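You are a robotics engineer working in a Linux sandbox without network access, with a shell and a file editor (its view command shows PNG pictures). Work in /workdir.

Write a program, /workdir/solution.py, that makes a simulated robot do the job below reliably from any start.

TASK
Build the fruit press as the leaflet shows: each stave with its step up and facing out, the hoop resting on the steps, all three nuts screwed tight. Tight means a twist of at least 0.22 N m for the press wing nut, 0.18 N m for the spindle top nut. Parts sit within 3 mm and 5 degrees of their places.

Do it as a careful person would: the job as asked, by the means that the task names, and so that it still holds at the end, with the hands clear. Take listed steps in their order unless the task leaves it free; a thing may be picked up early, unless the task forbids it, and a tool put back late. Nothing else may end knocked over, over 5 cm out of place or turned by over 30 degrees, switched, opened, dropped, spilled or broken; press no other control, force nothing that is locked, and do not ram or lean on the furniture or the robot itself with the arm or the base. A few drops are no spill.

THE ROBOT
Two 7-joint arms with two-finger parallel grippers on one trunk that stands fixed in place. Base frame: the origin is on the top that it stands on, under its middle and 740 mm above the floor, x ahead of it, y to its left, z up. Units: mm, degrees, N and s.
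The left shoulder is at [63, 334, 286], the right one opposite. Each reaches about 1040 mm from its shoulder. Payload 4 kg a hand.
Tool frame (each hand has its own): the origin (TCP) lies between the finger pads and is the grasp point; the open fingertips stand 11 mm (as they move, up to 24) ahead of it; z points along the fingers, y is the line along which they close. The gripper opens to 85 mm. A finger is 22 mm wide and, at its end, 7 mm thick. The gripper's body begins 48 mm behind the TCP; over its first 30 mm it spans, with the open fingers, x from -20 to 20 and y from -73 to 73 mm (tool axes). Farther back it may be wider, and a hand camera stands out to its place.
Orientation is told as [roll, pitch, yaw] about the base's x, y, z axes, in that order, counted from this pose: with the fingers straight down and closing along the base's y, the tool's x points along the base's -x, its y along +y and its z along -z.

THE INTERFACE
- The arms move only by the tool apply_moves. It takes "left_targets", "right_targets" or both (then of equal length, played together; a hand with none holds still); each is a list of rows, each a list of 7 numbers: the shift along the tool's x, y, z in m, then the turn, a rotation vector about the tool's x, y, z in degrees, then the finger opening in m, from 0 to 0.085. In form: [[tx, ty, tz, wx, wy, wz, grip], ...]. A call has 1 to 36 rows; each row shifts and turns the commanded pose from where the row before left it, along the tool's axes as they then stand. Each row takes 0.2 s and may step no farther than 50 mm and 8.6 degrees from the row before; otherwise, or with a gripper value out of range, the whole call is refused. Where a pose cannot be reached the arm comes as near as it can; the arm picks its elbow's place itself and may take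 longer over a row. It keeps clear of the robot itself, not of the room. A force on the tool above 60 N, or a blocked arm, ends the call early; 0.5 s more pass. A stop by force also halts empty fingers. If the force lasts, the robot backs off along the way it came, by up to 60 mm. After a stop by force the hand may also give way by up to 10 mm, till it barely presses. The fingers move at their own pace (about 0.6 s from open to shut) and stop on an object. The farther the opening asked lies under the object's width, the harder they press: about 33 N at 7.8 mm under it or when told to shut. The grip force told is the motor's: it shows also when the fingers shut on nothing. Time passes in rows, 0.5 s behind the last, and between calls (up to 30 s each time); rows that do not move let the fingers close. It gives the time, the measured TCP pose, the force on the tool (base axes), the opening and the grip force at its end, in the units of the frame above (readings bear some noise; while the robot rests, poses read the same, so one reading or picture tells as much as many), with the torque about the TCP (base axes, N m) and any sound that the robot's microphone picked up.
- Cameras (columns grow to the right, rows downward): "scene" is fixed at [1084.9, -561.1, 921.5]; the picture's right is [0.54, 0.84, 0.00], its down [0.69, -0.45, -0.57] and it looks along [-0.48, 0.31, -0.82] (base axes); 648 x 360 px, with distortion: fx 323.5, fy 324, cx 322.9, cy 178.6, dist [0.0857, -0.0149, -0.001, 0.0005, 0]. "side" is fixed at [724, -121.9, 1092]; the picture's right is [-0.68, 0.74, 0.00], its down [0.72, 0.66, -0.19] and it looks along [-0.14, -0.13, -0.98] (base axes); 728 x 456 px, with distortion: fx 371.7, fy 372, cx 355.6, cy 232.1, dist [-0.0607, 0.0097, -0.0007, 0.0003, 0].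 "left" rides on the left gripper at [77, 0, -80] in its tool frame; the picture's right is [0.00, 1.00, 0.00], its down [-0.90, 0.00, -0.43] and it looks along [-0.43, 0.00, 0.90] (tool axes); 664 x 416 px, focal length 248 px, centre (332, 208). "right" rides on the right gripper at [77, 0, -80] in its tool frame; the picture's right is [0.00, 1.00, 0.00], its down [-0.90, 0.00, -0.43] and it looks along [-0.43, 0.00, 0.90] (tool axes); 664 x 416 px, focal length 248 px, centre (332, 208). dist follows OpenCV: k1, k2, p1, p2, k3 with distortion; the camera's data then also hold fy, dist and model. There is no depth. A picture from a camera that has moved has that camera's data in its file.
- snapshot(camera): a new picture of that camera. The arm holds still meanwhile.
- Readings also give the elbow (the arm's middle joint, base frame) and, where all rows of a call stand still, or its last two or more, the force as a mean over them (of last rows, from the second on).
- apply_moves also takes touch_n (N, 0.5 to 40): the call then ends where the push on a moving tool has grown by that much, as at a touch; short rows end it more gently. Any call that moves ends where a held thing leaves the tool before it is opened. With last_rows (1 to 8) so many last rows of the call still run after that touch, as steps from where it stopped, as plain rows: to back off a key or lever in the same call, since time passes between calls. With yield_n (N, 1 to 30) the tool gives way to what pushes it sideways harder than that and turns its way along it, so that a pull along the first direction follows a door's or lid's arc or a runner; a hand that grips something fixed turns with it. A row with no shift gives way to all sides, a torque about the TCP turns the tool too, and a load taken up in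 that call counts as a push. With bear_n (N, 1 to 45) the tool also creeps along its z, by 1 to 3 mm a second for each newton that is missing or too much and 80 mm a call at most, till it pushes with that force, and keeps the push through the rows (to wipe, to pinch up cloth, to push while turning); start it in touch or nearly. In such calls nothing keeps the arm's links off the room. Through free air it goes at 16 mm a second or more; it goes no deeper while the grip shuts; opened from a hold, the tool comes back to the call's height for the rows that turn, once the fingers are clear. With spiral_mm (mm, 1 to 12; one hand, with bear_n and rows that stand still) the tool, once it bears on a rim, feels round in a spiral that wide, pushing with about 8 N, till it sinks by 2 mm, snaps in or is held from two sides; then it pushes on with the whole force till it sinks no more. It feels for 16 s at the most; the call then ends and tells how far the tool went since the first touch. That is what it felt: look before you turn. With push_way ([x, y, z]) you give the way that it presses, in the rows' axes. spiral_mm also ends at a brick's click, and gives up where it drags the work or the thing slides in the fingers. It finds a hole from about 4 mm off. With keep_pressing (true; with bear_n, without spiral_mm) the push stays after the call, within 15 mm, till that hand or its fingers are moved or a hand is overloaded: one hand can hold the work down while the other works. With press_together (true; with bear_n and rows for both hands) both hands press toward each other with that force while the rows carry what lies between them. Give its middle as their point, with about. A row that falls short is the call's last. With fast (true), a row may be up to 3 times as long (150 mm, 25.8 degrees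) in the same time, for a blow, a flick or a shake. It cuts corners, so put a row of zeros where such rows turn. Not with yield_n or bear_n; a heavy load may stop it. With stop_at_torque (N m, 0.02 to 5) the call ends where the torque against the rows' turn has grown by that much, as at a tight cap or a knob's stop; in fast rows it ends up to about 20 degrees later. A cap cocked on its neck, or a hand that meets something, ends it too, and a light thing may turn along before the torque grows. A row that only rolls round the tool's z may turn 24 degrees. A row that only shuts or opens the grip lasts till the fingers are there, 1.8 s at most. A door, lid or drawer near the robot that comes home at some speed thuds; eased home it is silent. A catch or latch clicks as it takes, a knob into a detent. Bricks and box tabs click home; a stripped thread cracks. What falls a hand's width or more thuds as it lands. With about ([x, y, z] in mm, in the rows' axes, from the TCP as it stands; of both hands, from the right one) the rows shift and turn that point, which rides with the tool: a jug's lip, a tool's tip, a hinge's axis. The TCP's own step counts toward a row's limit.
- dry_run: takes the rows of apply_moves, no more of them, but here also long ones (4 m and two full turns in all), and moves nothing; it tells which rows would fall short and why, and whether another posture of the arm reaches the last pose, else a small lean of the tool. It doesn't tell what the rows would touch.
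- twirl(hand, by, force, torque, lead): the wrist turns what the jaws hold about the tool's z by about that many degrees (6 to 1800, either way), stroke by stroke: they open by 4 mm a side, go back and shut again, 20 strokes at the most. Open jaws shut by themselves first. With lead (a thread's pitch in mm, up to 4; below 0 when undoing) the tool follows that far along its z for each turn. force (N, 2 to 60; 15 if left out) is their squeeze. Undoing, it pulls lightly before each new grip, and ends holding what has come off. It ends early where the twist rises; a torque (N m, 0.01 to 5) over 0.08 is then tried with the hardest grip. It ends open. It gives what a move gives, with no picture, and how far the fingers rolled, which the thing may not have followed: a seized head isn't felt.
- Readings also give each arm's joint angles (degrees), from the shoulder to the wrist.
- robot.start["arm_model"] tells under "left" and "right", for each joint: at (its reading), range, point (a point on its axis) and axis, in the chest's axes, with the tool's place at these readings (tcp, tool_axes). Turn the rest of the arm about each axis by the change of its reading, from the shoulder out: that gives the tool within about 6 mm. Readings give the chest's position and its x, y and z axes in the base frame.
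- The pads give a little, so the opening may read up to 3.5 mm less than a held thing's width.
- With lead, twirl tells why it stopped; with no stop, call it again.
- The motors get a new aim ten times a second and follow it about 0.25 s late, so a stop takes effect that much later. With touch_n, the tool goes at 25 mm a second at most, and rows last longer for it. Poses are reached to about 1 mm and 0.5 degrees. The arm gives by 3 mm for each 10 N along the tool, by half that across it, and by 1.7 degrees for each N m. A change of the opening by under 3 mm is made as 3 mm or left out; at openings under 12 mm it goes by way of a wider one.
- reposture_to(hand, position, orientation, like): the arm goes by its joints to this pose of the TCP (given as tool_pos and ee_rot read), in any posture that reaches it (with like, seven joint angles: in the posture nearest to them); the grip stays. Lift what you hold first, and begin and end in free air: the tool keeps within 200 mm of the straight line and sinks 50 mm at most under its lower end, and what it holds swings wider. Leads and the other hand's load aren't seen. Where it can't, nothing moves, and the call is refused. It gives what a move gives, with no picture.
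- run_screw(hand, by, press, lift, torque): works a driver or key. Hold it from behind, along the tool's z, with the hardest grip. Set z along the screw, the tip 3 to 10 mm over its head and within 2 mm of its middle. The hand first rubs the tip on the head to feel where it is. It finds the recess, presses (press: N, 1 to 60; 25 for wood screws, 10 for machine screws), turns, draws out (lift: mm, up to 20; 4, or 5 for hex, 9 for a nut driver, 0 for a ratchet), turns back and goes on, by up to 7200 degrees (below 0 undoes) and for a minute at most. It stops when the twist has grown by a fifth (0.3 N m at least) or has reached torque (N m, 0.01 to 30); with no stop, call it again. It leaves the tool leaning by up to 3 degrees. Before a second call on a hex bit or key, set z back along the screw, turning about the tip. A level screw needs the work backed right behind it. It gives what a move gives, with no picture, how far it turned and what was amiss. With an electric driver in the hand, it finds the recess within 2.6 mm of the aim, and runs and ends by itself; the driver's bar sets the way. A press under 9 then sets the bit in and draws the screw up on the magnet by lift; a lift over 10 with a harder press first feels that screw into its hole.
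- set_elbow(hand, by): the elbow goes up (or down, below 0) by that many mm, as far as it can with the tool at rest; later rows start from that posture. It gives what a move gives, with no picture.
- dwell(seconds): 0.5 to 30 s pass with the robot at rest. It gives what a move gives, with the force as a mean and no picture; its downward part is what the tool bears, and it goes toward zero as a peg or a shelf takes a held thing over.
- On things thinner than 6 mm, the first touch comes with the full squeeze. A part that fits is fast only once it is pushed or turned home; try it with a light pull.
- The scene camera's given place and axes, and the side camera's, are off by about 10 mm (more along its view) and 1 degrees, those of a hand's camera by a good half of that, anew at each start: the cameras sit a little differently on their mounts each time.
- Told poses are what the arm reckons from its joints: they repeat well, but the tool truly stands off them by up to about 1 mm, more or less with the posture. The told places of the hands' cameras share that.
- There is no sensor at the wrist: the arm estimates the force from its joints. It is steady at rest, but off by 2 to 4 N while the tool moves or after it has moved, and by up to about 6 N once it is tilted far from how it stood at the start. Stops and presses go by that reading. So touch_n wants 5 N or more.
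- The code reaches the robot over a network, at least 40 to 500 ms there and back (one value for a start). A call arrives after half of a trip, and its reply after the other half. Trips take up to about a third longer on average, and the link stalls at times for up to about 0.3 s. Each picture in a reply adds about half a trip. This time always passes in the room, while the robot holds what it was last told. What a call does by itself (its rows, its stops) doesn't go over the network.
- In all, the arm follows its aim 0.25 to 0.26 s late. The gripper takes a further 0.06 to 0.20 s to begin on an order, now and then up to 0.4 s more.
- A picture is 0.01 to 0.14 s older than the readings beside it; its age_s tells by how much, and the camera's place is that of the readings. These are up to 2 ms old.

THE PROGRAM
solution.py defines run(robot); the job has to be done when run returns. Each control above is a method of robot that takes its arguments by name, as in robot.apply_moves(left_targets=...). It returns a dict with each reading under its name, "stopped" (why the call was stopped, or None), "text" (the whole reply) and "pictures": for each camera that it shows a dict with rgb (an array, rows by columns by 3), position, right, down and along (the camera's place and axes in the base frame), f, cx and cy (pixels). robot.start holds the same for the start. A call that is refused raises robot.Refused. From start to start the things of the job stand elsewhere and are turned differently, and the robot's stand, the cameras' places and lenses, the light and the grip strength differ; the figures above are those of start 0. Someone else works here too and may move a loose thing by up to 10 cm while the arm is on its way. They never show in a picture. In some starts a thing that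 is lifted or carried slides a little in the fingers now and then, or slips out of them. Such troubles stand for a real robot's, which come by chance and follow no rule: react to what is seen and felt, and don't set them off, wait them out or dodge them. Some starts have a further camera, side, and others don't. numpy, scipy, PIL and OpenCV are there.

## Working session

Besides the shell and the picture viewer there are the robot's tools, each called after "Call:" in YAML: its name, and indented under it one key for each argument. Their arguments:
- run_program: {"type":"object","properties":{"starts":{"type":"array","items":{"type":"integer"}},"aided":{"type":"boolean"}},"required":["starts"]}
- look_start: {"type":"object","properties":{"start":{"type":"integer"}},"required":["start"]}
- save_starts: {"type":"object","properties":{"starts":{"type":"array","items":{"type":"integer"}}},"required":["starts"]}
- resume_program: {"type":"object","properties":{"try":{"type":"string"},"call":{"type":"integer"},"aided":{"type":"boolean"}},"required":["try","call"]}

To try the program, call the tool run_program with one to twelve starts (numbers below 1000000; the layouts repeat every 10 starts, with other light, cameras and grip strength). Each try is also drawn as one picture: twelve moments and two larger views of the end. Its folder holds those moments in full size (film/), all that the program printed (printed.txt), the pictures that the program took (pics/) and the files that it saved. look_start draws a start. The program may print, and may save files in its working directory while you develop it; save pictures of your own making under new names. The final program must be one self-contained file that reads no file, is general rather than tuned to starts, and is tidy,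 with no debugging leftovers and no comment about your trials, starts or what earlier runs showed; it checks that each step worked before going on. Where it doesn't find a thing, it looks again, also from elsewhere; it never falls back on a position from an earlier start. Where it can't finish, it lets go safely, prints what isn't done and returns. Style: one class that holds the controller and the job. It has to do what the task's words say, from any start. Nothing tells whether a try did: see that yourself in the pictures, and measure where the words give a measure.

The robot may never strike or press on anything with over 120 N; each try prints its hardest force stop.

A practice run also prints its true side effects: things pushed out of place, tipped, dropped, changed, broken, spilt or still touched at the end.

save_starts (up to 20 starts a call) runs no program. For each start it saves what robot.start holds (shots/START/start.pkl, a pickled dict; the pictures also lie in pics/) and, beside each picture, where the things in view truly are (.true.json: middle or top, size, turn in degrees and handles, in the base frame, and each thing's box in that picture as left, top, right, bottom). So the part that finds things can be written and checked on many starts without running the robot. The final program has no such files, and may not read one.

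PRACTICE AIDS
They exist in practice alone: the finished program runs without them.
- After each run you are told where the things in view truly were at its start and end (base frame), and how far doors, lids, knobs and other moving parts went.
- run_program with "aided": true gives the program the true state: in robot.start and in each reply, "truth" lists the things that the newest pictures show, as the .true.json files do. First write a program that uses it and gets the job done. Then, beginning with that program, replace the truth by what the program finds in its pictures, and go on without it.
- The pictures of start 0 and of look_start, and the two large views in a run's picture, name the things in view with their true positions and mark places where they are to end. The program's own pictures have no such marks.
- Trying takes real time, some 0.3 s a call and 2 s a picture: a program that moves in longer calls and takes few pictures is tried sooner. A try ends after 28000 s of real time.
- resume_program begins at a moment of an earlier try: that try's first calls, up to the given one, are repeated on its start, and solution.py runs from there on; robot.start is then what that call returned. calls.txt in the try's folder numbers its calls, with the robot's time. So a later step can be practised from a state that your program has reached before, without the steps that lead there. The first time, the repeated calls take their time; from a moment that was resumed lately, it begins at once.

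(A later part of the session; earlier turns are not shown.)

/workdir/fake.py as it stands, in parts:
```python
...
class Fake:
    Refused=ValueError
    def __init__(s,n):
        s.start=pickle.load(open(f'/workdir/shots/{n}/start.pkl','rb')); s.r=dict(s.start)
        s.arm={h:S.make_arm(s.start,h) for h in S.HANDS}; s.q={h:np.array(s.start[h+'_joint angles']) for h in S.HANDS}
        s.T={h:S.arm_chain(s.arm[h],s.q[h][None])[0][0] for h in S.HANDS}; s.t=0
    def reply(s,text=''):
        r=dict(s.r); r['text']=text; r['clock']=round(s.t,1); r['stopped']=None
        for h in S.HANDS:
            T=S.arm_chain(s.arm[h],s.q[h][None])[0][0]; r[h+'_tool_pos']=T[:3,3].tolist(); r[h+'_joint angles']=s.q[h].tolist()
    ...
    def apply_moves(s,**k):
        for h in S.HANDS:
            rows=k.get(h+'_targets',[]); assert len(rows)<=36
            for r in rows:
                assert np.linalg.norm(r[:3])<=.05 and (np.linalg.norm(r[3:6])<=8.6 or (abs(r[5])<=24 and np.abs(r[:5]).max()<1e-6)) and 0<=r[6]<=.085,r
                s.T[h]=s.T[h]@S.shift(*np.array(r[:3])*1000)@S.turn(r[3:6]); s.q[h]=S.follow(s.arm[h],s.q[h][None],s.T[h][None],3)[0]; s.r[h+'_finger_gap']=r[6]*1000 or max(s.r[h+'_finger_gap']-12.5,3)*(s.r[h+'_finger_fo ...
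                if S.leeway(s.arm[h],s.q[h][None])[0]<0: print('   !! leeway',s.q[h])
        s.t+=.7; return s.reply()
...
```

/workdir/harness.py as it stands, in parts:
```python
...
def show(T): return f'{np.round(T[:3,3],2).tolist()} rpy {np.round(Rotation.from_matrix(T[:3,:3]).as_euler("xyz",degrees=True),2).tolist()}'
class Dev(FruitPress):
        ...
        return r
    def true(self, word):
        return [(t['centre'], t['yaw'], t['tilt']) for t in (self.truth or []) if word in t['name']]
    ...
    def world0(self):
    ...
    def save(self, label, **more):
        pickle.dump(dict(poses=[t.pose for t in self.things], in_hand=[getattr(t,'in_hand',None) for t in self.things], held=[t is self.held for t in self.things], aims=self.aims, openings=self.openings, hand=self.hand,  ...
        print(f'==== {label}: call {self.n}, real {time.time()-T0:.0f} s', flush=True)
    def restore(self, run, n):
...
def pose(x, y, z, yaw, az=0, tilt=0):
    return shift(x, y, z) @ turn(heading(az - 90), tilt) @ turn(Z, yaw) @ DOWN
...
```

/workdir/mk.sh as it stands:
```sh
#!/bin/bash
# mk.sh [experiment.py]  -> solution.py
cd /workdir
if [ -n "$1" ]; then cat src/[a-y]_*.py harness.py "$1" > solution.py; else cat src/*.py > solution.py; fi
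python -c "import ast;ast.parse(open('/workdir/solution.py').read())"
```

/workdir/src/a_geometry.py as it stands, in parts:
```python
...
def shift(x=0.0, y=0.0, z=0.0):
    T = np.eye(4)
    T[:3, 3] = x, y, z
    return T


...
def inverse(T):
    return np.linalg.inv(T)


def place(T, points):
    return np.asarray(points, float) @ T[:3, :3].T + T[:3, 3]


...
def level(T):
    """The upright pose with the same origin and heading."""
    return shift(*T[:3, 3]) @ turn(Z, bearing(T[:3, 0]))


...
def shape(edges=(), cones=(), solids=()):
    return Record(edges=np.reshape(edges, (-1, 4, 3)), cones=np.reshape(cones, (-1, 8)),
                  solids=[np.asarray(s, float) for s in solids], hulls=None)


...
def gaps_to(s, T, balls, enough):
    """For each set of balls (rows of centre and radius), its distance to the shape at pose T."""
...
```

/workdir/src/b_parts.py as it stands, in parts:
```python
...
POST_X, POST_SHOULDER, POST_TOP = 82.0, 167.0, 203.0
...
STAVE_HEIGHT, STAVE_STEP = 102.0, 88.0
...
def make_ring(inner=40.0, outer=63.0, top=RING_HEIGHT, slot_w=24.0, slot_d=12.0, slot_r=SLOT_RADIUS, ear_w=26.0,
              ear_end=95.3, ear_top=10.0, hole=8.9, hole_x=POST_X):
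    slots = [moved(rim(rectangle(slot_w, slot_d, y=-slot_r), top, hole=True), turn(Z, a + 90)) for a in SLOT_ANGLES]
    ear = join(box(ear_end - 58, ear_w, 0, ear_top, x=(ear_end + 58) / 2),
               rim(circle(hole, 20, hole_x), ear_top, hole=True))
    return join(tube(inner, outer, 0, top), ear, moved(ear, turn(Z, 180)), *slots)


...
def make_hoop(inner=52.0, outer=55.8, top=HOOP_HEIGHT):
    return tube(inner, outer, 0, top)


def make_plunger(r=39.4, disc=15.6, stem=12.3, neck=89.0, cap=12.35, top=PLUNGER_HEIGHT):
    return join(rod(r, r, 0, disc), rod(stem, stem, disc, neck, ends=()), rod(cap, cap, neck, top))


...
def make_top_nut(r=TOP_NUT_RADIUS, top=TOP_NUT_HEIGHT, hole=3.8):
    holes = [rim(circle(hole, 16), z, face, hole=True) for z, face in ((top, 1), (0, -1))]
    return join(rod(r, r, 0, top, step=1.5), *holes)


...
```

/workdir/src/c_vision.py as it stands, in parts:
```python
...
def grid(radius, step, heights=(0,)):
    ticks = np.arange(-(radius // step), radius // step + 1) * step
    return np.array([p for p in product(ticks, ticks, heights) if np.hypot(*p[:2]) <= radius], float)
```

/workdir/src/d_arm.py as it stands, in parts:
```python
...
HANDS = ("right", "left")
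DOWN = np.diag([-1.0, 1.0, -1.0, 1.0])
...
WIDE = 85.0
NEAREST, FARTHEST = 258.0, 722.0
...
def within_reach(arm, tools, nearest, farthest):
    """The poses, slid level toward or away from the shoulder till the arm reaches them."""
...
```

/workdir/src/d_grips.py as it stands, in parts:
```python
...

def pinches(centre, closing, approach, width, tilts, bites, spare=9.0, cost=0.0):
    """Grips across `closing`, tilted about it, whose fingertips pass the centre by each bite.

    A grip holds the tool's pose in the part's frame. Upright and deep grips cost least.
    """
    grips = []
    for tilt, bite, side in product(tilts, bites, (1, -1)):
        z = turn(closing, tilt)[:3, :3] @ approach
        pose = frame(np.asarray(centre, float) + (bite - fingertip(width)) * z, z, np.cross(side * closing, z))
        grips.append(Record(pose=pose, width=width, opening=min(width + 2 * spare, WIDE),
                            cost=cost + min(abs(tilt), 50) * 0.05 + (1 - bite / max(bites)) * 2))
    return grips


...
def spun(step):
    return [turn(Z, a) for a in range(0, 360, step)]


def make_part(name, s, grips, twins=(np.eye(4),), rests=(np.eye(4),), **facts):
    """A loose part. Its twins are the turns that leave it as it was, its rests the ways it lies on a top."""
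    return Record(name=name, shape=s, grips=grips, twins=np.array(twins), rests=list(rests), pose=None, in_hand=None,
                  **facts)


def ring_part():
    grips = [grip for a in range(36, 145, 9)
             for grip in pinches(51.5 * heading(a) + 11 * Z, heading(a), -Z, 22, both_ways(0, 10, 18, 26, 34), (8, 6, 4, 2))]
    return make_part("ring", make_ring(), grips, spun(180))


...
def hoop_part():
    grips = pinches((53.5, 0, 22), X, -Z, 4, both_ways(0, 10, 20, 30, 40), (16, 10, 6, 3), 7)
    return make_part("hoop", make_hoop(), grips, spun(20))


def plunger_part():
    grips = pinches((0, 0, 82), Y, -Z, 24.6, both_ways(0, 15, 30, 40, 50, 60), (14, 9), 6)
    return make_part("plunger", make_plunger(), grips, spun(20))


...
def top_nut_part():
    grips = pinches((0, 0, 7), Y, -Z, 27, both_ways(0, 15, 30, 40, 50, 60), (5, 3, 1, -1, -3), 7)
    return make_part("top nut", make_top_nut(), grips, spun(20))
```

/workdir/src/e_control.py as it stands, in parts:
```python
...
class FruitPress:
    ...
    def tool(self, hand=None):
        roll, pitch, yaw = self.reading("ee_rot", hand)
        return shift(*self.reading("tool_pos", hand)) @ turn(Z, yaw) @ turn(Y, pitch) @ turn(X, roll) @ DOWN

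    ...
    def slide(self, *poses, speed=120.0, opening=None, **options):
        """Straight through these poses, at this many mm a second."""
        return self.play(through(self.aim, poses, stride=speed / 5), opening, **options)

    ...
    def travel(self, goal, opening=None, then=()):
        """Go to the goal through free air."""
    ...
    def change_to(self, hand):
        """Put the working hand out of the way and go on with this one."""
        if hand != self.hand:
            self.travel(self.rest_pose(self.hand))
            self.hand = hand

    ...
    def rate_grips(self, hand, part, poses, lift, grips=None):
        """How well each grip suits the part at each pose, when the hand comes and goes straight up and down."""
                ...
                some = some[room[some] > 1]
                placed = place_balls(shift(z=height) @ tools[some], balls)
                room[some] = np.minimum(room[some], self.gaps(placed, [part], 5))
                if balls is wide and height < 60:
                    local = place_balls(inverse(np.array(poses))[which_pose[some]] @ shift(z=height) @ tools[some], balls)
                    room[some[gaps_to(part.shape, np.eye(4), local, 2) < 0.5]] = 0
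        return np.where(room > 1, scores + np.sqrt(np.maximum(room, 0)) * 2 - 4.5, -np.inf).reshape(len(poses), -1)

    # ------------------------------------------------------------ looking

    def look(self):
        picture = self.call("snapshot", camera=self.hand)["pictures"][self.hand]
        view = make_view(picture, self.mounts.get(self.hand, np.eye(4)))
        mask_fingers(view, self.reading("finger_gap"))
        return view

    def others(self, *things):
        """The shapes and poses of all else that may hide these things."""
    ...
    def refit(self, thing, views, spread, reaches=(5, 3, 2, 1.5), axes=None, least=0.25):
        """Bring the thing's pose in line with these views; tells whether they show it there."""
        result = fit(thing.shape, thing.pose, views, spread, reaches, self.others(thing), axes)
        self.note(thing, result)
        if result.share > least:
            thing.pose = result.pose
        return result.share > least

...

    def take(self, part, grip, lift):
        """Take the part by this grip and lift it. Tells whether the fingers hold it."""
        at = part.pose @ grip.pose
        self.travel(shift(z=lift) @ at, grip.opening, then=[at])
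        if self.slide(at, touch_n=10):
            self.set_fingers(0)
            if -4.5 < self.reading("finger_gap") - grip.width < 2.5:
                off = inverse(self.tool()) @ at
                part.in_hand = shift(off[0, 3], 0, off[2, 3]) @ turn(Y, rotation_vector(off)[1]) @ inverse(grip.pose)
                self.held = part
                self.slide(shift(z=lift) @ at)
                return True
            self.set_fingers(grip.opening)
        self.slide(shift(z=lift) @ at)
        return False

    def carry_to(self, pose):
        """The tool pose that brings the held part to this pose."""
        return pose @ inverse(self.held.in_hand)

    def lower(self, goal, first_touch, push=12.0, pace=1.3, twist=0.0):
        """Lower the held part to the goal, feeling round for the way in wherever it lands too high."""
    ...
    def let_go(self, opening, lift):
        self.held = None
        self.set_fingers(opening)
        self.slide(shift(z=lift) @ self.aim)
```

Call:
resume_program:
  try: "005_start0"
  call: 36
  aided: true

```text
start 0: the program ran to its end; ended at 349 s after 133 calls; force stops 0; side effects: none; picture: runs/008_start0/film.png
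truly, at the start (base frame, mm): fruit press base middle [559.0, -186.0, 102.0], turned 5.0 degrees; slotted foot ring middle [828.0, -163.0, 17.0], turned 3.0 degrees; oak press stave middle [161.0, -260.0, 59.0], turned 0.0 degrees; oak press stave middle [213.0, -260.0, 59.0], turned 0.0 degrees; oak press stave middle [265.0, -260.0, 59.0], turned 0.0 degrees; oak press stave middle [317.0, -260.0, 59.0], turned 0.0 degrees; oak press stave middle [369.0, -260.0, 59.0], turned 0.0 degrees; oak press stave middle [161.0, -190.0, 59.0], turned 0.0 degrees; oak press stave middle [213.0, -190.0, 59.0], turned 0.0 degrees; oak press stave middle [265.0, -190.0, 59.0], turned 0.0 degrees; oak press stave middle [317.0, -190.0, 59.0], turned 0.0 degrees; oak press stave middle [369.0, -190.0, 59.0], turned 0.0 degrees; press basket hoop middle [776.0, -316.0, 21.0], turned 3.0 degrees; pressing plunger middle [931.0, -268.0, 54.0], turned 3.0 degrees; press beam with spindle middle [265.0, -118.0, 75.0], turned 0.0 degrees; press turning bar middle [265.0, -335.0, 24.0], turned 0.0 degrees
truly, at the end (base frame, mm): fruit press base middle [559.0, -186.0, 102.0], turned 5.0 degrees; slotted foot ring middle [558.0, -175.0, 39.0], turned -176.0 degrees; oak press stave middle [604.0, -156.0, 81.0], turned 112.0 degrees; oak press stave middle [554.0, -125.0, 81.0], turned -175.0 degrees; oak press stave middle [584.0, -132.0, 81.0], turned 148.0 degrees; oak press stave middle [532.0, -218.0, 81.0], turned -32.0 degrees; oak press stave middle [607.0, -186.0, 81.0], turned 76.0 degrees; oak press stave middle [562.0, -225.0, 81.0], turned 4.0 degrees; oak press stave middle [512.0, -194.0, 81.0], turned -68.0 degrees; oak press stave middle [526.0, -137.0, 81.0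], turned -139.0 degrees; oak press stave middle [590.0, -213.0, 81.0], turned 40.0 degrees; oak press stave middle [509.0, -163.0, 81.0], turned -104.0 degrees; press basket hoop middle [776.0, -316.0, 21.0], turned 3.0 degrees; pressing plunger middle [931.0, -268.0, 54.0], turned 3.0 degrees; press beam with spindle middle [265.0, -118.0, 75.0], turned 0.0 degrees; press turning bar middle [265.0, -335.0, 24.0], turned 0.0 degrees
1 -0.5  1.7] T [0.01, -0.13, 0.13] gap 11.9 33.2 J [ 36  19   9 132  -6  29 159]
#159 t326.4 apply r [2] at [ 317.2 -190.2  128.9] [ 0.1  0.1 -0.1] err [-0.2  0.1  0.4] F [ 0.  -1.1 -0.9] T [0.11, -0.07, -0.09] gap 11.9 32.8 J [ 36  15  10 129  -4  36 157]
#160 t334.9 apply r [36] at [ 529.  -207.8  320.6] [ -0.1   0.  112.4] err [-61.2   4.4  89.7] F [-0.8  0.  -0.2] T [-0.06, -0.01, -0.06] gap 11.9 32.7 J [ 43  28  48  74 -21  86 -65]
#161 t338.2 apply r [12] at [ 589.3 -212.1  230.3] [ 0.1 -0.1 40.4] err [-0.9  0.1 -0.6] F [-0.5 -0.8  1.3] T [0.0, -0.18, 0.01] gap 11.9 32.9 J [  42   44   60   73  -37   83 -125]
#162 t340.0 apply r [4] at [ 589.8 -212.5  147.7] [ 0.1  0.  40.4] err [-0.4 -0.3 -0.2] F [-1.4  0.4  0.7] T [0.06, -0.2, -0.01] gap 11.9 32.7 J [  42   49   57   81  -42   72 -121]
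#163 snap v019
      fit ring share 0.40 n 271 moved [0.14, -1.3, 0.0] [0.0, 0.0, -0.07] -> [558.43, -174.92, 30.0] rpy [0.0, 0.0, 4.38]
      fit stave share 0.37 n 44 moved [0.67, 0.22, 0.04] [0.15, 0.08, -0.04] -> [590.99, -211.63, 56.84] rpy [0.27, -0.07, 40.36]
#164 t341.9 apply r [1] at [ 589.1 -213.8  140.9] [ 0.1 -0.1 40.4] err [-0.4 -0.3  0. ] F [-0.6  0.5  1.5] T [0.05, -0.02, 0.07] gap 11.9 32.7 J [  42   50   57   82  -42   72 -120]
#165 t343.8 apply r {'right_targets': 2, 'touch_n': 12.0} at [ 589.7 -213.3  120.9] [ 0.1  0.  40.4] err [0.2 0.2 2. ] F [-0.8  0.3  4.7] T [0.07, -0.02, 0.07] gap 11.9 32.8 J [  41   51   56   83  -44   69 -119]
   LOWERED True [0.42, 0.39, 0.04] rpy [0.27, -0.07, -0.02]
#166 t345.2 apply r [1] at [ 588.5 -214.4  118.8] [ 0.1  0.  40.4] err [-1.  -0.9 -0.1] F [-0.9  0.3  1.4] T [-0.01, -0.14, 0.07] gap 24.0 0.1 J [  41   51   56   83  -44   69 -119]
#167 t346.5 apply r [2] at [ 588.7 -213.3  164.5] [ 0.1 -0.1 40.4] err [-0.8  0.2  0.6] F [ 0.2 -0.8 -1.3] T [0.08, 0.0, -0.17] gap 24.0 0.1 J [  42   48   58   80  -41   74 -122]
==== stave: call 167, real 303 s
#168 t348.0 apply r [3] at [ 588.6 -213.6  224. ] [ 0.1 -0.1 40.4] err [-0.9 -0.1  0.1] F [-0.6 -0.1 -0.3] T [0.06, -0.24, -0.01] gap 24.0 0.1 J [  42   44   60   74  -38   82 -124]
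#169 snap v020
[([604.0, -156.0, 81.0], 112.0, 0), ([554.0, -125.0, 81.0], -175.0, 0), ([584.0, -132.0, 81.0], 148.0, 0), ([532.0, -218.0, 81.0], -32.0, 0), ([607.0, -186.0, 81.0], 76.0, 0), ([562.0, -225.0, 81.0], 4.0, 0), ([512.0, -194.0, 81.0], -68.0, 0), ([526.0, -137.0, 81.0], -139.0, 0), ([590.0, -213.0, 81.0], 40.0, 0), ([509.0, -163.0, 81.0], -104.0, 0)]
==== end: call 169, real 304 s
```

```bash
cd /workdir && grep -E "fit|LOWER|>>|^stave" runs/008_start0/printed.txt | cut -c1-170
```

```text
stave [ 161. -260.] slot 18 grip [5.56, 0.0, 88.9] rpy [0.0, -32.0, 180.0] -0.9807033923242274
      fit stave share 0.54 n 69 moved [-1.19, 0.61, 0.0] [0.18, -0.11, -0.19] -> [159.81, -259.39, 8.0] rpy [0.18, -0.11, -0.19]
      fit ring share 0.47 n 627 moved [-0.08, -0.15, 0.0] [0.0, 0.0, -0.04] -> [557.42, -175.65, 30.0] rpy [0.0, 0.0, 4.66]
      fit stave share 0.54 n 68 moved [-0.37, -0.86, -0.02] [-0.37, -0.13, 0.03] -> [604.18, -155.99, 56.19] rpy [-0.31, 0.38, 112.74]
   LOWERED True [0.08, -0.61, 1.04] rpy [0.02, -0.12, 0.07]
stave [ 213. -260.] slot 90 grip [0.69, 0.0, 82.4] rpy [0.0, -16.0, 180.0] 0.5086186359942912
      fit stave share 0.63 n 84 moved [-0.42, 0.74, 0.0] [0.25, 0.0, -0.3] -> [212.58, -259.26, 8.0] rpy [0.25, 0.0, -0.3]
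      fit ring share 0.64 n 527 moved [0.92, 0.2, 0.0] [0.0, 0.0, -0.07] -> [558.34, -175.45, 30.0] rpy [0.0, 0.0, 4.59]
      fit stave share 0.55 n 62 moved [0.56, -0.34, 0.14] [0.09, -0.1, 0.02] -> [554.61, -125.8, 56.84] rpy [-0.18, 0.22, -175.15]
   LOWERED True [-0.6, -0.72, -0.16] rpy [-0.08, 0.12, 0.23]
stave [ 369. -190.] slot 162 grip [-0.35, 0.0, 82.47] rpy [0.0, -8.0, 0.0] 1.5531486614694705
      fit stave share 0.61 n 90 moved [1.04, -0.73, 0.0] [0.24, 0.05, 0.29] -> [370.04, -190.73, 8.0] rpy [0.24, 0.05, 0.29]
      fit ring share 0.57 n 479 moved [-0.82, 0.36, 0.0] [0.0, 0.0, 0.26] -> [557.52, -175.09, 30.0] rpy [0.0, 0.0, 4.85]
      fit stave share 0.57 n 64 moved [-0.22, 0.06, -0.08] [-0.15, -0.26, 0.02] -> [509.81, -163.43, 57.22] rpy [0.48, -0.04, -103.35]
   LOWERED True [0.51, -0.41, 0.42] rpy [-0.11, -0.24, -0.18]
stave [ 265. -260.] slot 54 grip [1.46, 0.0, 90.4] rpy [0.0, -8.0, 180.0] -0.8698147840500545
      fit stave share 0.66 n 98 moved [-0.56, 0.47, 0.0] [0.21, -0.06, -0.19] -> [264.44, -259.53, 8.0] rpy [0.21, -0.06, -0.19]
      fit ring share 0.60 n 405 moved [0.43, -0.07, 0.0] [0.0, 0.0, -0.1] -> [557.95, -175.16, 30.0] rpy [0.0, 0.0, 4.75]
      fit stave share 0.42 n 43 moved [-0.14, -0.62, -0.06] [-0.39, -0.04, -0.01] -> [583.57, -132.85, 56.45] rpy [0.21, 0.38, 148.7]
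   LOWERED True [0.27, -0.31, -0.57] rpy [-0.19, -0.12, -0.09]
stave [ 265. -190.] slot 126 grip [0.0, 0.0, 90.5] rpy [0.0, 0.0, 0.0] 1.6140441928740685
      fit stave share 0.51 n 97 moved [0.86, -0.74, 0.0] [0.09, 0.09, -0.17] -> [265.86, -190.74, 8.0] rpy [0.09, 0.09, -0.17]
      fit ring share 0.54 n 377 moved [-0.17, 0.55, 0.0] [0.0, 0.0, 0.08] -> [557.77, -174.61, 30.0] rpy [0.0, 0.0, 4.83]
      fit stave share 0.43 n 43 moved [0.7, 0.92, -0.06] [0.03, -0.28, 0.04] -> [526.16, -136.27, 57.34] rpy [0.06, 0.13, -139.46]
   LOWERED True [-0.62, -0.29, 0.84] rpy [-0.04, 0.13, -0.28]
stave [ 213. -190.] slot 198 grip [4.35, 0.0, 82.47] rpy [0.0, 8.0, 0.0] 1.0803217452103793
      fit stave share 0.61 n 97 moved [0.88, -0.37, 0.0] [0.31, 0.08, -0.03] -> [213.88, -190.37, 8.0] rpy [0.31, 0.08, -0.03]
      fit ring share 0.60 n 281 moved [0.53, -0.15, 0.0] [0.0, 0.0, -0.07] -> [558.3, -174.76, 30.0] rpy [0.0, 0.0, 4.76]
      fit stave share 0.62 n 42 moved [0.47, -0.03, -0.05] [0.04, -0.38, -0.02] -> [512.3, -193.62, 56.75] rpy [0.46, -0.13, -67.44]
   LOWERED True [0.49, -0.83, -0.15] rpy [-0.23, -0.03, -0.2]
stave [ 161. -190.] slot 270 grip [1.02, 0.0, 82.28] rpy [0.0, -24.0, 180.0] 0.29122448819858526
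      fit stave share 0.61 n 100 moved [-0.71, 0.38, 0.0] [-0.04, -0.03, -0.36] -> [160.29, -189.62, 8.0] rpy [-0.04, -0.03, -0.36]
      fit ring share 0.54 n 312 moved [-0.93, 0.58, 0.0] [0.0, 0.0, -0.26] -> [557.37, -174.19, 30.0] rpy [0.0, 0.0, 4.5]
      fit stave share 0.56 n 65 moved [-1.02, 0.37, 0.4] [0.02, 0.19, 0.0] -> [561.1, -225.17, 57.4] rpy [-0.15, 0.16, 4.68]
   LOWERED True [-0.42, -0.39, 0.3] rpy [-0.15, 0.16, -0.32]
stave [ 369. -260.] slot 342 grip [-4.0, 0.0, 90.5] rpy [0.0, 0.0, 180.0] 0.35281930456320243
      fit stave share 0.63 n 98 moved [-0.78, 0.43, 0.0] [-0.05, -0.08, -0.22] -> [368.22, -259.57, 8.0] rpy [-0.05, -0.08, -0.22]
      fit ring share 0.50 n 295 moved [-0.06, -0.43, 0.0] [0.0, 0.0, 0.04] -> [557.31, -174.62, 30.0] rpy [0.0, 0.0, 4.54]
      fit stave share 0.68 n 46 moved [-1.07, -0.2, -0.04] [-0.05, 0.3, 0.06] -> [604.91, -186.46, 56.56] rpy [0.18, 0.04, 76.56]
   LOWERED True [-0.62, 0.09, -0.13] rpy [0.08, -0.06, 0.02]
stave [ 317. -260.] slot 234 grip [0.0, 0.0, 90.5] rpy [0.0, 0.0, 180.0] 1.8389850010755282
      fit stave share 0.62 n 98 moved [-0.59, 0.79, 0.0] [0.17, -0.04, 0.17] -> [316.41, -259.21, 8.0] rpy [0.17, -0.04, 0.17]
      fit ring share 0.42 n 305 moved [0.99, 1.0, 0.0] [0.0, 0.0, -0.09] -> [558.29, -173.62, 30.0] rpy [0.0, 0.0, 4.45]
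      fit stave share 0.58 n 42 moved [-0.53, 1.5, 0.04] [0.43, 0.17, 0.04] -> [529.75, -216.43, 57.14] rpy [0.38, 0.54, -31.76]
   LOWERED True [-0.17, -0.93, -0.27] rpy [-0.12, 0.04, -0.22]
stave [ 317. -190.] slot 306 grip [0.0, 0.0, 90.5] rpy [0.0, 0.0, 0.0] 1.4794264478452792
      fit stave share 0.56 n 97 moved [0.25, -0.1, 0.0] [0.12, 0.06, 0.06] -> [317.25, -190.1, 8.0] rpy [0.12, 0.06, 0.06]
      fit ring share 0.40 n 271 moved [0.14, -1.3, 0.0] [0.0, 0.0, -0.07] -> [558.43, -174.92, 30.0] rpy [0.0, 0.0, 4.38]
      fit stave share 0.37 n 44 moved [0.67, 0.22, 0.04] [0.15, 0.08, -0.04] -> [590.99, -211.63, 56.84] rpy [0.27, -0.07, 40.36]
   LOWERED True [0.42, 0.39, 0.04] rpy [0.27, -0.07, -0.02]
```

View /workdir/runs/008_start0/film.png

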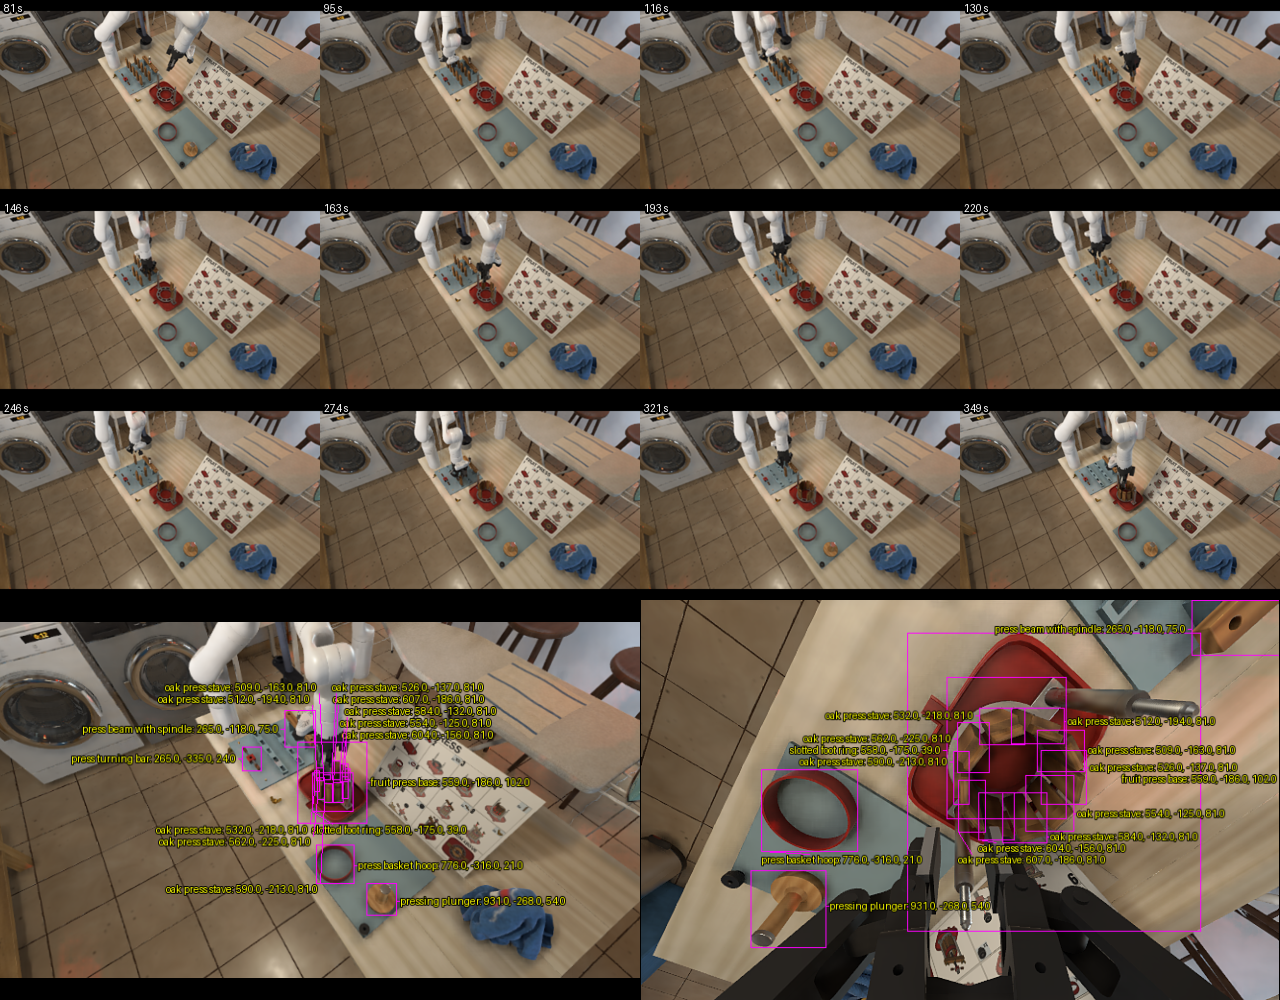

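```bash
cd /workdir
python - <<'E'
import re
p='src/e_control.py'; s=open(p).read()
s=s.replace('''    # ------------------------------------------------------------ looking
''','''    def rate_places(self, hand, part, places, lift):
        """For each place and grip, the best score among the part's twins, and that twin's pose."""
        poses = np.array(places)[:, None] @ part.twins
        scores = self.rate_grips(hand, part, poses.reshape(-1, 4, 4), lift).reshape(*poses.shape[:2], -1)
        return scores.max(axis=1), poses[np.arange(len(poses))[:, None], scores.argmax(axis=1)]

    def spots(self, part):
        """Bare places amid the things on the table, where a part can be set down and gripped anew."""
        corners = [place(t.pose, np.concatenate(t.shape.solids))[:, :2] for t in (self.rack, self.mat, self.leaflet)]
        outline = ConvexHull(np.vstack([(0, 0), *corners])).equations
        points = grid(450, 20) + self.base.pose[:3, 3]
        points = points[(points[:, :2] @ outline[:, :2].T + outline[:, 2]).max(axis=1) < -15]
        balls = np.array([[(x, y, z, 0) for z in (4, 60, 120)] for x, y, _ in points])
        room = np.min([gaps_to(t.shape, t.pose, balls, 130) for t in self.things
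                       if t.pose is not None and t is not part], axis=0)
        spans = np.array([np.linalg.norm(points[:, :2] - arm.points[1, :2], axis=1) for arm in self.arms.values()])
        unease = np.maximum(np.abs(spans - 480) - 60, 0)
        merit = np.where(room > part.radius + 12, np.minimum(room, part.radius + 80), -np.inf)
        near = np.linalg.norm(points - part.pose[:3, 3], axis=1) * 0.05
        return points[list({int((merit - near - 0.4 * u).argmax()) for u in (*unease, unease.max(axis=0))})]

    def plan(self, part, goals, lift):
        """The first move on the best way to one of the goals, with stops on the table where need be."""
        toll = {hand: 0 if hand == self.hand else 4 for hand in HANDS}
        picks = {hand: self.rate_places(hand, part, [part.pose], LIFT) for hand in HANDS}
        sets = {hand: self.rate_places(hand, part, goals, lift) for hand in HANDS}
        ends = {hand: np.where([grip.final for grip in part.grips], sets[hand][0] - toll[hand], -np.inf) for hand in HANDS}

        def best_move(places, worths, final):
            scores = np.array([picks[hand][0] + worths[hand] - toll[hand] for hand in HANDS])
            h, where, g = np.unravel_index(scores.argmax(), scores.shape)
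            return Record(score=scores.max(), hand=HANDS[h], grip=part.grips[g], final=final, where=where,
                          source=picks[HANDS[h]][1][0, g], target=places[HANDS[h]][1][where, g])

        moves = [best_move(sets, ends, True)]
        if moves[0].score < -6 and part.stands:
            places = [shift(*spot) @ stand for spot in self.spots(part) for stand in part.stands]
            stops = {hand: self.rate_places(hand, part, places, LIFT) for hand in HANDS}
            worths = ends
            for _ in range(3):
                onward = np.max([(stops[hand][0] + worths[hand].max(axis=0)).max(axis=1) for hand in HANDS], axis=0)
                worths = {hand: stops[hand][0] + onward[:, None] - toll[hand] - 10 for hand in HANDS}
                moves.append(best_move(stops, worths, False))
        move = max(moves, key=lambda move: move.score)
        if move.score == -np.inf:
            raise RuntimeError(f"no grip brings the {part.name} to its place")
        return move

    # ------------------------------------------------------------ looking
''')
open(p,'w').write(s)
p='src/d_grips.py'; s=open(p).read()
s=s.replace('''def pinches(centre, closing, approach, width, tilts, bites, spare=9.0, cost=0.0):''','''LIFT = 30.0


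def pinches(centre, closing, approach, width, tilts, bites, spare=9.0, cost=0.0, steepest=90):''')
s=s.replace('''opening=min(width + 2 * spare, WIDE),
''','''opening=min(width + 2 * spare, WIDE), final=abs(tilt) <= steepest,
''')
s=s.replace('''rests=(np.eye(4),), **facts):''','''stands=(), **facts):''').replace('''rests=list(rests), pose=None, in_hand=None,
                  **facts)''','''stands=list(stands), pose=None, in_hand=None,
                  radius=np.linalg.norm(np.concatenate(s.solids)[:, :2], axis=1).max(), **facts)''')
s=s.replace('''make_ring(), grips, spun(180))''','''make_ring(), grips, spun(180), spun(30)[:6])''')
s=s.replace('''make_hoop(), grips, spun(20))''','''make_hoop(), grips, spun(20), spun(360))''')
s=s.replace('''make_plunger(), grips, spun(20))''','''make_plunger(), grips, spun(20), spun(360))''')
s=s.replace('''make_top_nut(), grips, spun(20))''','''make_top_nut(), grips, spun(20), spun(360))''').replace("(5, 3, 1, -1, -3), 7)","(5, 3, 1, -1, -3), 7, steepest=0)")
s=s.replace("(16, 10, 6, 3), 7)","(16, 10, 6, 3), 7, steepest=20)").replace("(14, 9), 6)","(14, 9), 6, steepest=15)")
open(p,'w').write(s)
E
cat >> harness.py <<'E'
def bring(d, part, goals_of, lift, above, first_touch, targets, do_lower=True):
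    """dev version of the transfer"""
    for leg in range(4):
        t=time.time(); m=d.plan(part, goals_of(), lift); print('PLAN',part.name,m.hand,'final',m.final,'score',round(m.score,1),'grip',show(m.grip.pose@DOWN),'tool',show(m.source@m.grip.pose@DOWN),'->',show(m.target@m.grip.pose@DOWN),f'{time.time()-t:.1f}s')
        d.change_to(m.hand); part.pose=m.source
        twin=inverse(goals_of()[m.where])@m.target if m.final else None
        at=part.pose@m.grip.pose
        d.travel(within_reach(d.arms[d.hand],(shift(z=55)@at)[None],NEAREST,FARTHEST)[0],m.grip.opening); v=d.look()
        round_=len(part.twins)>10
        d.refit(part,[v],(3,3,.5,.5,.5,0 if round_ else 2),axes=level(part.pose))
        if not d.take(part,m.grip,LIFT): print('TAKE FAILED'); d.look(); return None
        v=d.look()
        if d.refit(part,[v],(1.5,.7,1,1,2,1),axes=d.tool()): part.in_hand=inverse(d.tool())@part.pose
        d.save('taken')
        if not m.final:
            d.travel(d.carry_to(shift(z=LIFT)@m.target),then=[d.carry_to(m.target)]); v=d.look()
            if d.refit(part,[v],(1.5,.7,1,1,2,1),axes=d.tool()): part.in_hand=inverse(d.tool())@part.pose
            d.slide(d.carry_to(shift(z=-3)@m.target),touch_n=6); print('   SET',show(part.pose))
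            d.let_go(m.grip.opening,LIFT); part.pose=m.target; d.save('staged')
            continue
        goal=goals_of()[m.where]@twin
        d.travel(d.carry_to(shift(z=lift)@goal),then=[d.carry_to(goal)])
        d.slide(d.carry_to(shift(z=above)@goal)); v=d.look()
        for t in targets: d.refit(t,[v],(1,1,0,0,0,.5))
        if d.refit(part,[v],(1.5,.7,1,1,2,1),axes=d.tool()): part.in_hand=inverse(d.tool())@part.pose
        goal=goals_of()[m.where]@twin
        d.save('above',goal=goal,grip=m.grip)
        if not do_lower: return goal,m.grip
        ok=d.lower(goal,first_touch); print('   LOWERED',ok,show(inverse(goal)@part.pose))
        if not ok: d.look(); return None
        d.let_go(m.grip.opening,45); part.pose=goal; v=d.look(); d.refit(part,[v],(1,1,1,1,1,0),axes=level(goal)); print(d.true(part.name)); d.save('done '+part.name)
        return goal,m.grip
E
cat > exp/e4.py <<'E'
def run(robot):
    d=Dev(robot); d.world0(); d.restore(8,169)
    if not bring(d,d.hoop,lambda:[d.ring.pose@shift(z=STAVE_STEP)],95,24,14,[d.ring]): return
    if not bring(d,d.plunger,lambda:[d.ring.pose],185,122,114,[d.hoop]): return
    if not bring(d,d.beam,lambda:[d.base.pose@shift(z=POST_SHOULDER)],55,44,36,[d.base]): return
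E
./mk.sh exp/e4.py && time python fake.py | grep -vE "^#|fit " | cut -c1-260
```

```text
PLAN hoop right final True score 1.5 grip [53.5, 0.0, 43.38] rpy [0.0, 0.0, -90.0] tool [735.02, -281.61, 51.38] rpy [0.0, 0.0, 50.0] -> [506.91, -160.51, 161.38] rpy [0.0, 0.0, 74.38] 2.5s
==== taken: call 176, real 3 s
==== above: call 179, real 3 s
   LOWERED True [0.0, 0.0, -2.0] rpy [-0.0, 0.0, -0.0]
[]
==== done hoop: call 184, real 3 s
PLAN plunger right final False score -6.1 grip [6.5, 0.0, 89.75] rpy [0.0, -40.0, 180.0] tool [924.89, -265.78, 97.75] rpy [0.0, -40.0, -20.0] -> [454.25, 30.13, 89.75] rpy [-0.0, -40.0, -60.0] 3.2s
==== taken: call 192, real 7 s
   SET [457.5, 24.5, -3.0] rpy [-0.0, -0.0, 120.0]
==== staged: call 197, real 7 s
PLAN plunger right final True score 3.3 grip [0.0, 0.0, 97.12] rpy [0.0, 0.0, 0.0] tool [457.5, 24.5, 97.12] rpy [0.0, 0.0, 120.0] -> [558.43, -174.92, 127.12] rpy [0.0, 0.0, 64.38] 3.3s
==== taken: call 204, real 11 s
==== above: call 207, real 11 s
   LOWERED True [-0.0, 0.0, -2.0] rpy [-0.0, -0.0, 0.0]
[]
==== done plunger: call 212, real 11 s
PLAN beam right final True score 4.5 grip [0.0, 0.0, 86.0] rpy [0.0, 0.0, 0.0] tool [265.0, -118.0, 139.6] rpy [0.0, 0.0, 0.0] -> [557.5, -175.5, 253.0] rpy [0.0, 0.0, -175.3] 0.3s
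TAKE FAILED
real	0m12.499s
user	0m12.014s
sys	0m0.451s
```

```bash
cd /workdir && python - <<'E'
p='harness.py'; s=open(p).read()
s=s.replace("    def true(self, word):","""    def take(self, part, grip, lift):
        if type(self.robot).__name__ == 'Fake': self.robot.width = grip.width
        return super().take(part, grip, lift)
    def true(self, word):""")
open(p,'w').write(s)
p='fake.py'; s=open(p).read()
s=s.replace("r[6]*1000 or max(s.r[h+'_finger_gap']-12.5,3)*(s.r[h+'_finger_force']==0) or s.r[h+'_finger_gap']","r[6]*1000 or s.width").replace("Refused=ValueError","Refused=ValueError; width=20")
open(p,'w').write(s)
E
./mk.sh exp/e4.py && time python fake.py | grep -vE "^#|fit " | cut -c1-160 | tail -5
```

```text
==== taken: call 220, real 11 s
==== above: call 223, real 12 s
   LOWERED True [0.0, 0.0, -2.0] rpy [-0.0, 0.0, -0.0]
[]
==== done beam: call 228, real 12 s
real	0m12.163s
user	0m11.842s
sys	0m0.419s
```

Call:
resume_program:
  try: "008_start0"
  call: 133
  aided: true

```text
start 0: the program ran to its end; ended at 403 s after 68 calls; force stops 0; side effects: fp plate is still touched; picture: runs/009_start0/film.png
truly, at the start (base frame, mm): fruit press base middle [559.0, -186.0, 102.0], turned 5.0 degrees; slotted foot ring middle [828.0, -163.0, 17.0], turned 3.0 degrees; oak press stave middle [161.0, -260.0, 59.0], turned 0.0 degrees; oak press stave middle [213.0, -260.0, 59.0], turned 0.0 degrees; oak press stave middle [265.0, -260.0, 59.0], turned 0.0 degrees; oak press stave middle [317.0, -260.0, 59.0], turned 0.0 degrees; oak press stave middle [369.0, -260.0, 59.0], turned 0.0 degrees; oak press stave middle [161.0, -190.0, 59.0], turned 0.0 degrees; oak press stave middle [213.0, -190.0, 59.0], turned 0.0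 degrees; oak press stave middle [265.0, -190.0, 59.0], turned 0.0 degrees; oak press stave middle [317.0, -190.0, 59.0], turned 0.0 degrees; oak press stave middle [369.0, -190.0, 59.0], turned 0.0 degrees; press basket hoop middle [776.0, -316.0, 21.0], turned 3.0 degrees; pressing plunger middle [931.0, -268.0, 54.0], turned 3.0 degrees; press beam with spindle middle [265.0, -118.0, 75.0], turned 0.0 degrees; press turning bar middle [265.0, -335.0, 24.0], turned 0.0 degrees
truly, at the end (base frame, mm): fruit press base middle [559.0, -186.0, 102.0], turned 5.0 degrees; slotted foot ring middle [557.0, -174.0, 39.0], turned -175.0 degrees; oak press stave middle [630.0, -192.0, 53.0], turned 32.0 degrees; oak press stave middle [552.0, -124.0, 81.0], turned -175.0 degrees; oak press stave middle [579.0, -132.0, 82.0], turned 149.0 degrees; oak press stave middle [317.0, -260.0, 59.0], turned 0.0 degrees; oak press stave middle [369.0, -260.0, 59.0], turned 0.0 degrees; oak press stave middle [161.0, -190.0, 59.0], turned 0.0 degrees; oak press stave middle [213.0, -190.0, 59.0], turned 0.0 degrees; oak press stave middle [556.0, -172.0, 53.0], turned -139.0 degrees; oak press stave middle [317.0, -190.0, 59.0], turned 0.0 degrees; oak press stave middle [510.0, -162.0, 81.0], turned -103.0 degrees; press basket hoop middle [543.0, -143.0, 63.0], turned 4.0 degrees; pressing plunger middle [564.0, -176.0, 134.0], turned -92.0 degrees; press beam with spindle middle [265.0, -118.0, 75.0], turned 0.0 degrees; press turning bar middle [265.0, -335.0, 24.0], turned 0.0 degrees
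[1] at [ 557.8 -177.7  183.3] [-0.7  0.5 64.2] err [ 0.1 -0.3 -0.8] F [-1.  -1.3 -1.2] T [0.2, -0.2, 0.0] gap 26.5 33.1 J [ 52  48  66  84 -43  77 -99]
#229 t392.0 apply r {'right_targets': 4, 'touch_n': 12.0} at [ 559.8 -179.4  181.7] [-0.7  0.5 64.2] err [ 0.2 -1.2 57.8] F [-1.5 -0.9  0.9] T [0.14, -0.22, 0.12] gap 26.5 32.6 J [ 51  48  66  83 -43  77 -99] 
      >> ["stopped in row 2 (right hand): the force on the tool changed by as much as was asked; the commanded pose now lies on the row's line, as far along as the tool got"]
#230 t393.1 apply r [1] at [ 559.7 -179.2  183.2] [-0.7  0.5 64.2] err [ 0.1 -1.  -1.1] F [-1.1 -0.8 -1.2] T [0.19, -0.23, 0.08] gap 26.5 32.8 J [ 51  48  66  83 -43  77 -99]
#231 t394.9 apply r {'right_targets': 4, 'touch_n': 12.0} at [ 561.7 -178.5  181.8] [-0.9  0.4 64.2] err [ 0.3 -1.1 57.9] F [-0.9 -1.2  1.3] T [0.28, -0.1, 0.14] gap 26.5 32.9 J [ 51  48  66  83 -43  76 -99] 
      >> ["stopped in row 2 (right hand): the force on the tool changed by as much as was asked; the commanded pose now lies on the row's line, as far along as the tool got"]
#232 t396.0 apply r [1] at [ 561.4 -177.8  183.4] [-0.3  0.8 64.2] err [-0.  -0.4 -0.9] F [-1.  -1.3 -1.1] T [0.27, -0.2, 0.08] gap 26.5 32.0 J [  51   48   66   82  -43   78 -100]
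#233 t397.8 apply r {'right_targets': 4, 'touch_n': 12.0} at [ 562.8 -176.6  181.8] [-0.5  0.8 64.2] err [ 0.6 -1.  57.9] F [-0.7 -0.9  0.9] T [0.17, -0.36, 0.04] gap 26.5 32.9 J [  51   48   65   82  -43   77 -100] 
      >> ["stopped in row 2 (right hand): the force on the tool changed by as much as was asked; the commanded pose now lies on the row's line, as far along as the tool got"]
#234 t398.9 apply r [1] at [ 561.5 -175.9  183.4] [-0.3  0.8 64.2] err [-0.7 -0.3 -0.9] F [-0.4 -1.  -1.4] T [0.28, -0.25, 0.02] gap 26.5 32.9 J [  51   48   65   82  -43   78 -100]
#235 t400.7 apply r {'right_targets': 4, 'touch_n': 12.0} at [ 562.  -174.8  181.5] [-0.7  0.6 64.1] err [ 0.6 -1.  57.6] F [-1.  -1.2  0.8] T [0.22, -0.3, 0.05] gap 26.5 33.0 J [  51   48   65   82  -43   77 -100] 
      >> ["stopped in row 2 (right hand): the force on the tool changed by as much as was asked; the commanded pose now lies on the row's line, as far along as the tool got"]
#236 t401.8 apply r [1] at [ 561.5 -174.   183.3] [-0.7  0.7 64.6] err [ 0.1 -0.2 -0.8] F [-0.9 -1.9 -1.5] T [0.3, -0.21, 0.09] gap 26.5 33.0 J [  51   48   65   82  -43   77 -100]
   LOWERED False [1.98, -3.62, 57.43] rpy [-0.37, 0.14, 0.08]
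#237 snap v010
```

```bash
cd /workdir && tail -3 runs/008_start0/calls.txt | cut -c1-150
```

```text
167 346.5 s apply_moves
168 348.0 s apply_moves
169 348.4 s snapshot
```

Call:
resume_program:
  try: "008_start0"
  call: 169
  aided: true

```text
start 0: the program ran to its end; ended at 472 s after 68 calls; force stops 0; side effects: fp plate is still touched; fp hoop does not stay where it was left; fp stave1 does not stay where it was left; fp stave9 does not stay where it was left; picture: runs/010_start0/film.png
truly, at the start (base frame, mm): fruit press base middle [559.0, -186.0, 102.0], turned 5.0 degrees; slotted foot ring middle [828.0, -163.0, 17.0], turned 3.0 degrees; oak press stave middle [161.0, -260.0, 59.0], turned 0.0 degrees; oak press stave middle [213.0, -260.0, 59.0], turned 0.0 degrees; oak press stave middle [265.0, -260.0, 59.0], turned 0.0 degrees; oak press stave middle [317.0, -260.0, 59.0], turned 0.0 degrees; oak press stave middle [369.0, -260.0, 59.0], turned 0.0 degrees; oak press stave middle [161.0, -190.0, 59.0], turned 0.0 degrees; oak press stave middle [213.0, -190.0, 59.0], turned 0.0 degrees; oak press stave middle [265.0, -190.0, 59.0], turned 0.0 degrees; oak press stave middle [317.0, -190.0, 59.0], turned 0.0 degrees; oak press stave middle [369.0, -190.0, 59.0], turned 0.0 degrees; press basket hoop middle [776.0, -316.0, 21.0], turned 3.0 degrees; pressing plunger middle [931.0, -268.0, 54.0], turned 3.0 degrees; press beam with spindle middle [265.0, -118.0, 75.0], turned 0.0 degrees; press turning bar middle [265.0, -335.0, 24.0], turned 0.0 degrees
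truly, at the end (base frame, mm): fruit press base middle [559.0, -186.0, 102.0], turned 5.0 degrees; slotted foot ring middle [558.0, -176.0, 39.0], turned -175.0 degrees; oak press stave middle [629.0, -191.0, 50.0], turned 34.0 degrees; oak press stave middle [553.0, -128.0, 81.0], turned -175.0 degrees; oak press stave middle [581.0, -134.0, 81.0], turned 149.0 degrees; oak press stave middle [317.0, -260.0, 59.0], turned 0.0 degrees; oak press stave middle [369.0, -260.0, 59.0], turned 0.0 degrees; oak press stave middle [161.0, -190.0, 59.0], turned 0.0 degrees; oak press stave middle [213.0, -190.0, 59.0], turned 0.0 degrees; oak press stave middle [564.0, -173.0, 53.0], turned -134.0 degrees; oak press stave middle [317.0, -190.0, 59.0], turned 0.0 degrees; oak press stave middle [513.0, -163.0, 82.0], turned -103.0 degrees; press basket hoop middle [556.0, -171.0, 98.0], turned 10.0 degrees; pressing plunger middle [558.0, -173.0, 110.0], turned -91.0 degrees; press beam with spindle middle [265.0, -118.0, 75.0], turned 0.0 degrees; press turning bar middle [265.0, -335.0, 24.0], turned 0.0 degrees
4.8] err [ 0.1 -1.5 -1.1] F [-0.6  0.2 -0.8] T [0.11, -0.13, -0.03] gap 26.5 33.3 J [  47   44   54   86  -37   69 -103]
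#229 t461.1 apply r {'right_targets': 3, 'touch_n': 12.0} at [ 558.  -175.   159.1] [ 0.3 -0.7 65. ] err [ 0.1  1.4 35.9] F [-2.   0.7  2.5] T [0.37, -0.31, -0.06] gap 26.5 32.3 J [  46   44   53   85  -37   69 -102] 
      >> ["stopped in row 2 (right hand): the force on the tool changed by as much as was asked; the commanded pose now lies on the row's line, as far along as the tool got"]
#230 t462.2 apply r [1] at [ 557.6 -177.2  161.2] [ 0.  -0.2 64.5] err [-0.3 -0.8 -0.5] F [-2.2  0.1 -0.6] T [0.15, -0.26, -0.06] gap 26.5 32.6 J [  46   44   53   85  -37   69 -103]
#231 t464.0 apply r {'right_targets': 3, 'touch_n': 12.0} at [ 559.8 -175.3  160.3] [-0.1 -0.3 64.5] err [ 0.   0.3 37.1] F [-2.8  0.3  0.1] T [0.2, -0.43, -0.12] gap 26.5 32.8 J [  46   44   53   85  -37   69 -103] 
      >> ["stopped in row 2 (right hand): the force on the tool changed by as much as was asked; the commanded pose now lies on the row's line, as far along as the tool got"]
#232 t465.1 apply r [1] at [ 559.8 -176.7  162. ] [ 0.  -0.3 64.5] err [ 0.  -1.1 -0.7] F [-2.5  0.7 -0.6] T [0.14, -0.27, -0.14] gap 26.5 32.6 J [  46   44   53   85  -37   70 -103]
#233 t467.0 apply r {'right_targets': 3, 'touch_n': 12.0} at [ 560.1 -173.3  157.6] [ 0.1 -0.3 64.6] err [-0.4  0.5 34.4] F [-1.5 -0.6  1.6] T [0.32, -0.4, 0.04] gap 26.5 33.1 J [  46   44   53   85  -37   69 -104] 
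      >> ["stopped in row 2 (right hand): the force on the tool changed by as much as was asked; the commanded pose now lies on the row's line, as far along as the tool got"]
#234 t468.1 apply r [1] at [ 559.7 -174.8  159.6] [-0.2 -0.4 64.6] err [-0.8 -1.  -0.6] F [-2.5  0.3 -0.7] T [0.21, -0.26, -0.03] gap 26.5 32.6 J [  46   44   53   85  -37   69 -103]
#235 t470.0 apply r {'right_targets': 3, 'touch_n': 12.0} at [ 560.  -171.   157.5] [-0.2 -0.5 64.6] err [ 0.2  0.9 34.3] F [-1.7  0.4  0. ] T [0.43, -0.32, -0.08] gap 26.5 33.0 J [  46   44   52   85  -37   68 -104] 
      >> ["stopped in row 2 (right hand): the force on the tool changed by as much as was asked; the commanded pose now lies on the row's line, as far along as the tool got"]
#236 t471.2 apply r [1] at [ 559.5 -173.1  159.2] [-0.2 -0.3 64.5] err [-0.3 -1.2 -0.9] F [-1.8  0.  -1.8] T [0.16, -0.28, -0.07] gap 26.5 33.0 J [  46   44   53   85  -37   69 -104]
   LOWERED False [2.7, -0.87, 33.99] rpy [-0.05, -0.23, -0.23]
#237 snap v010
```

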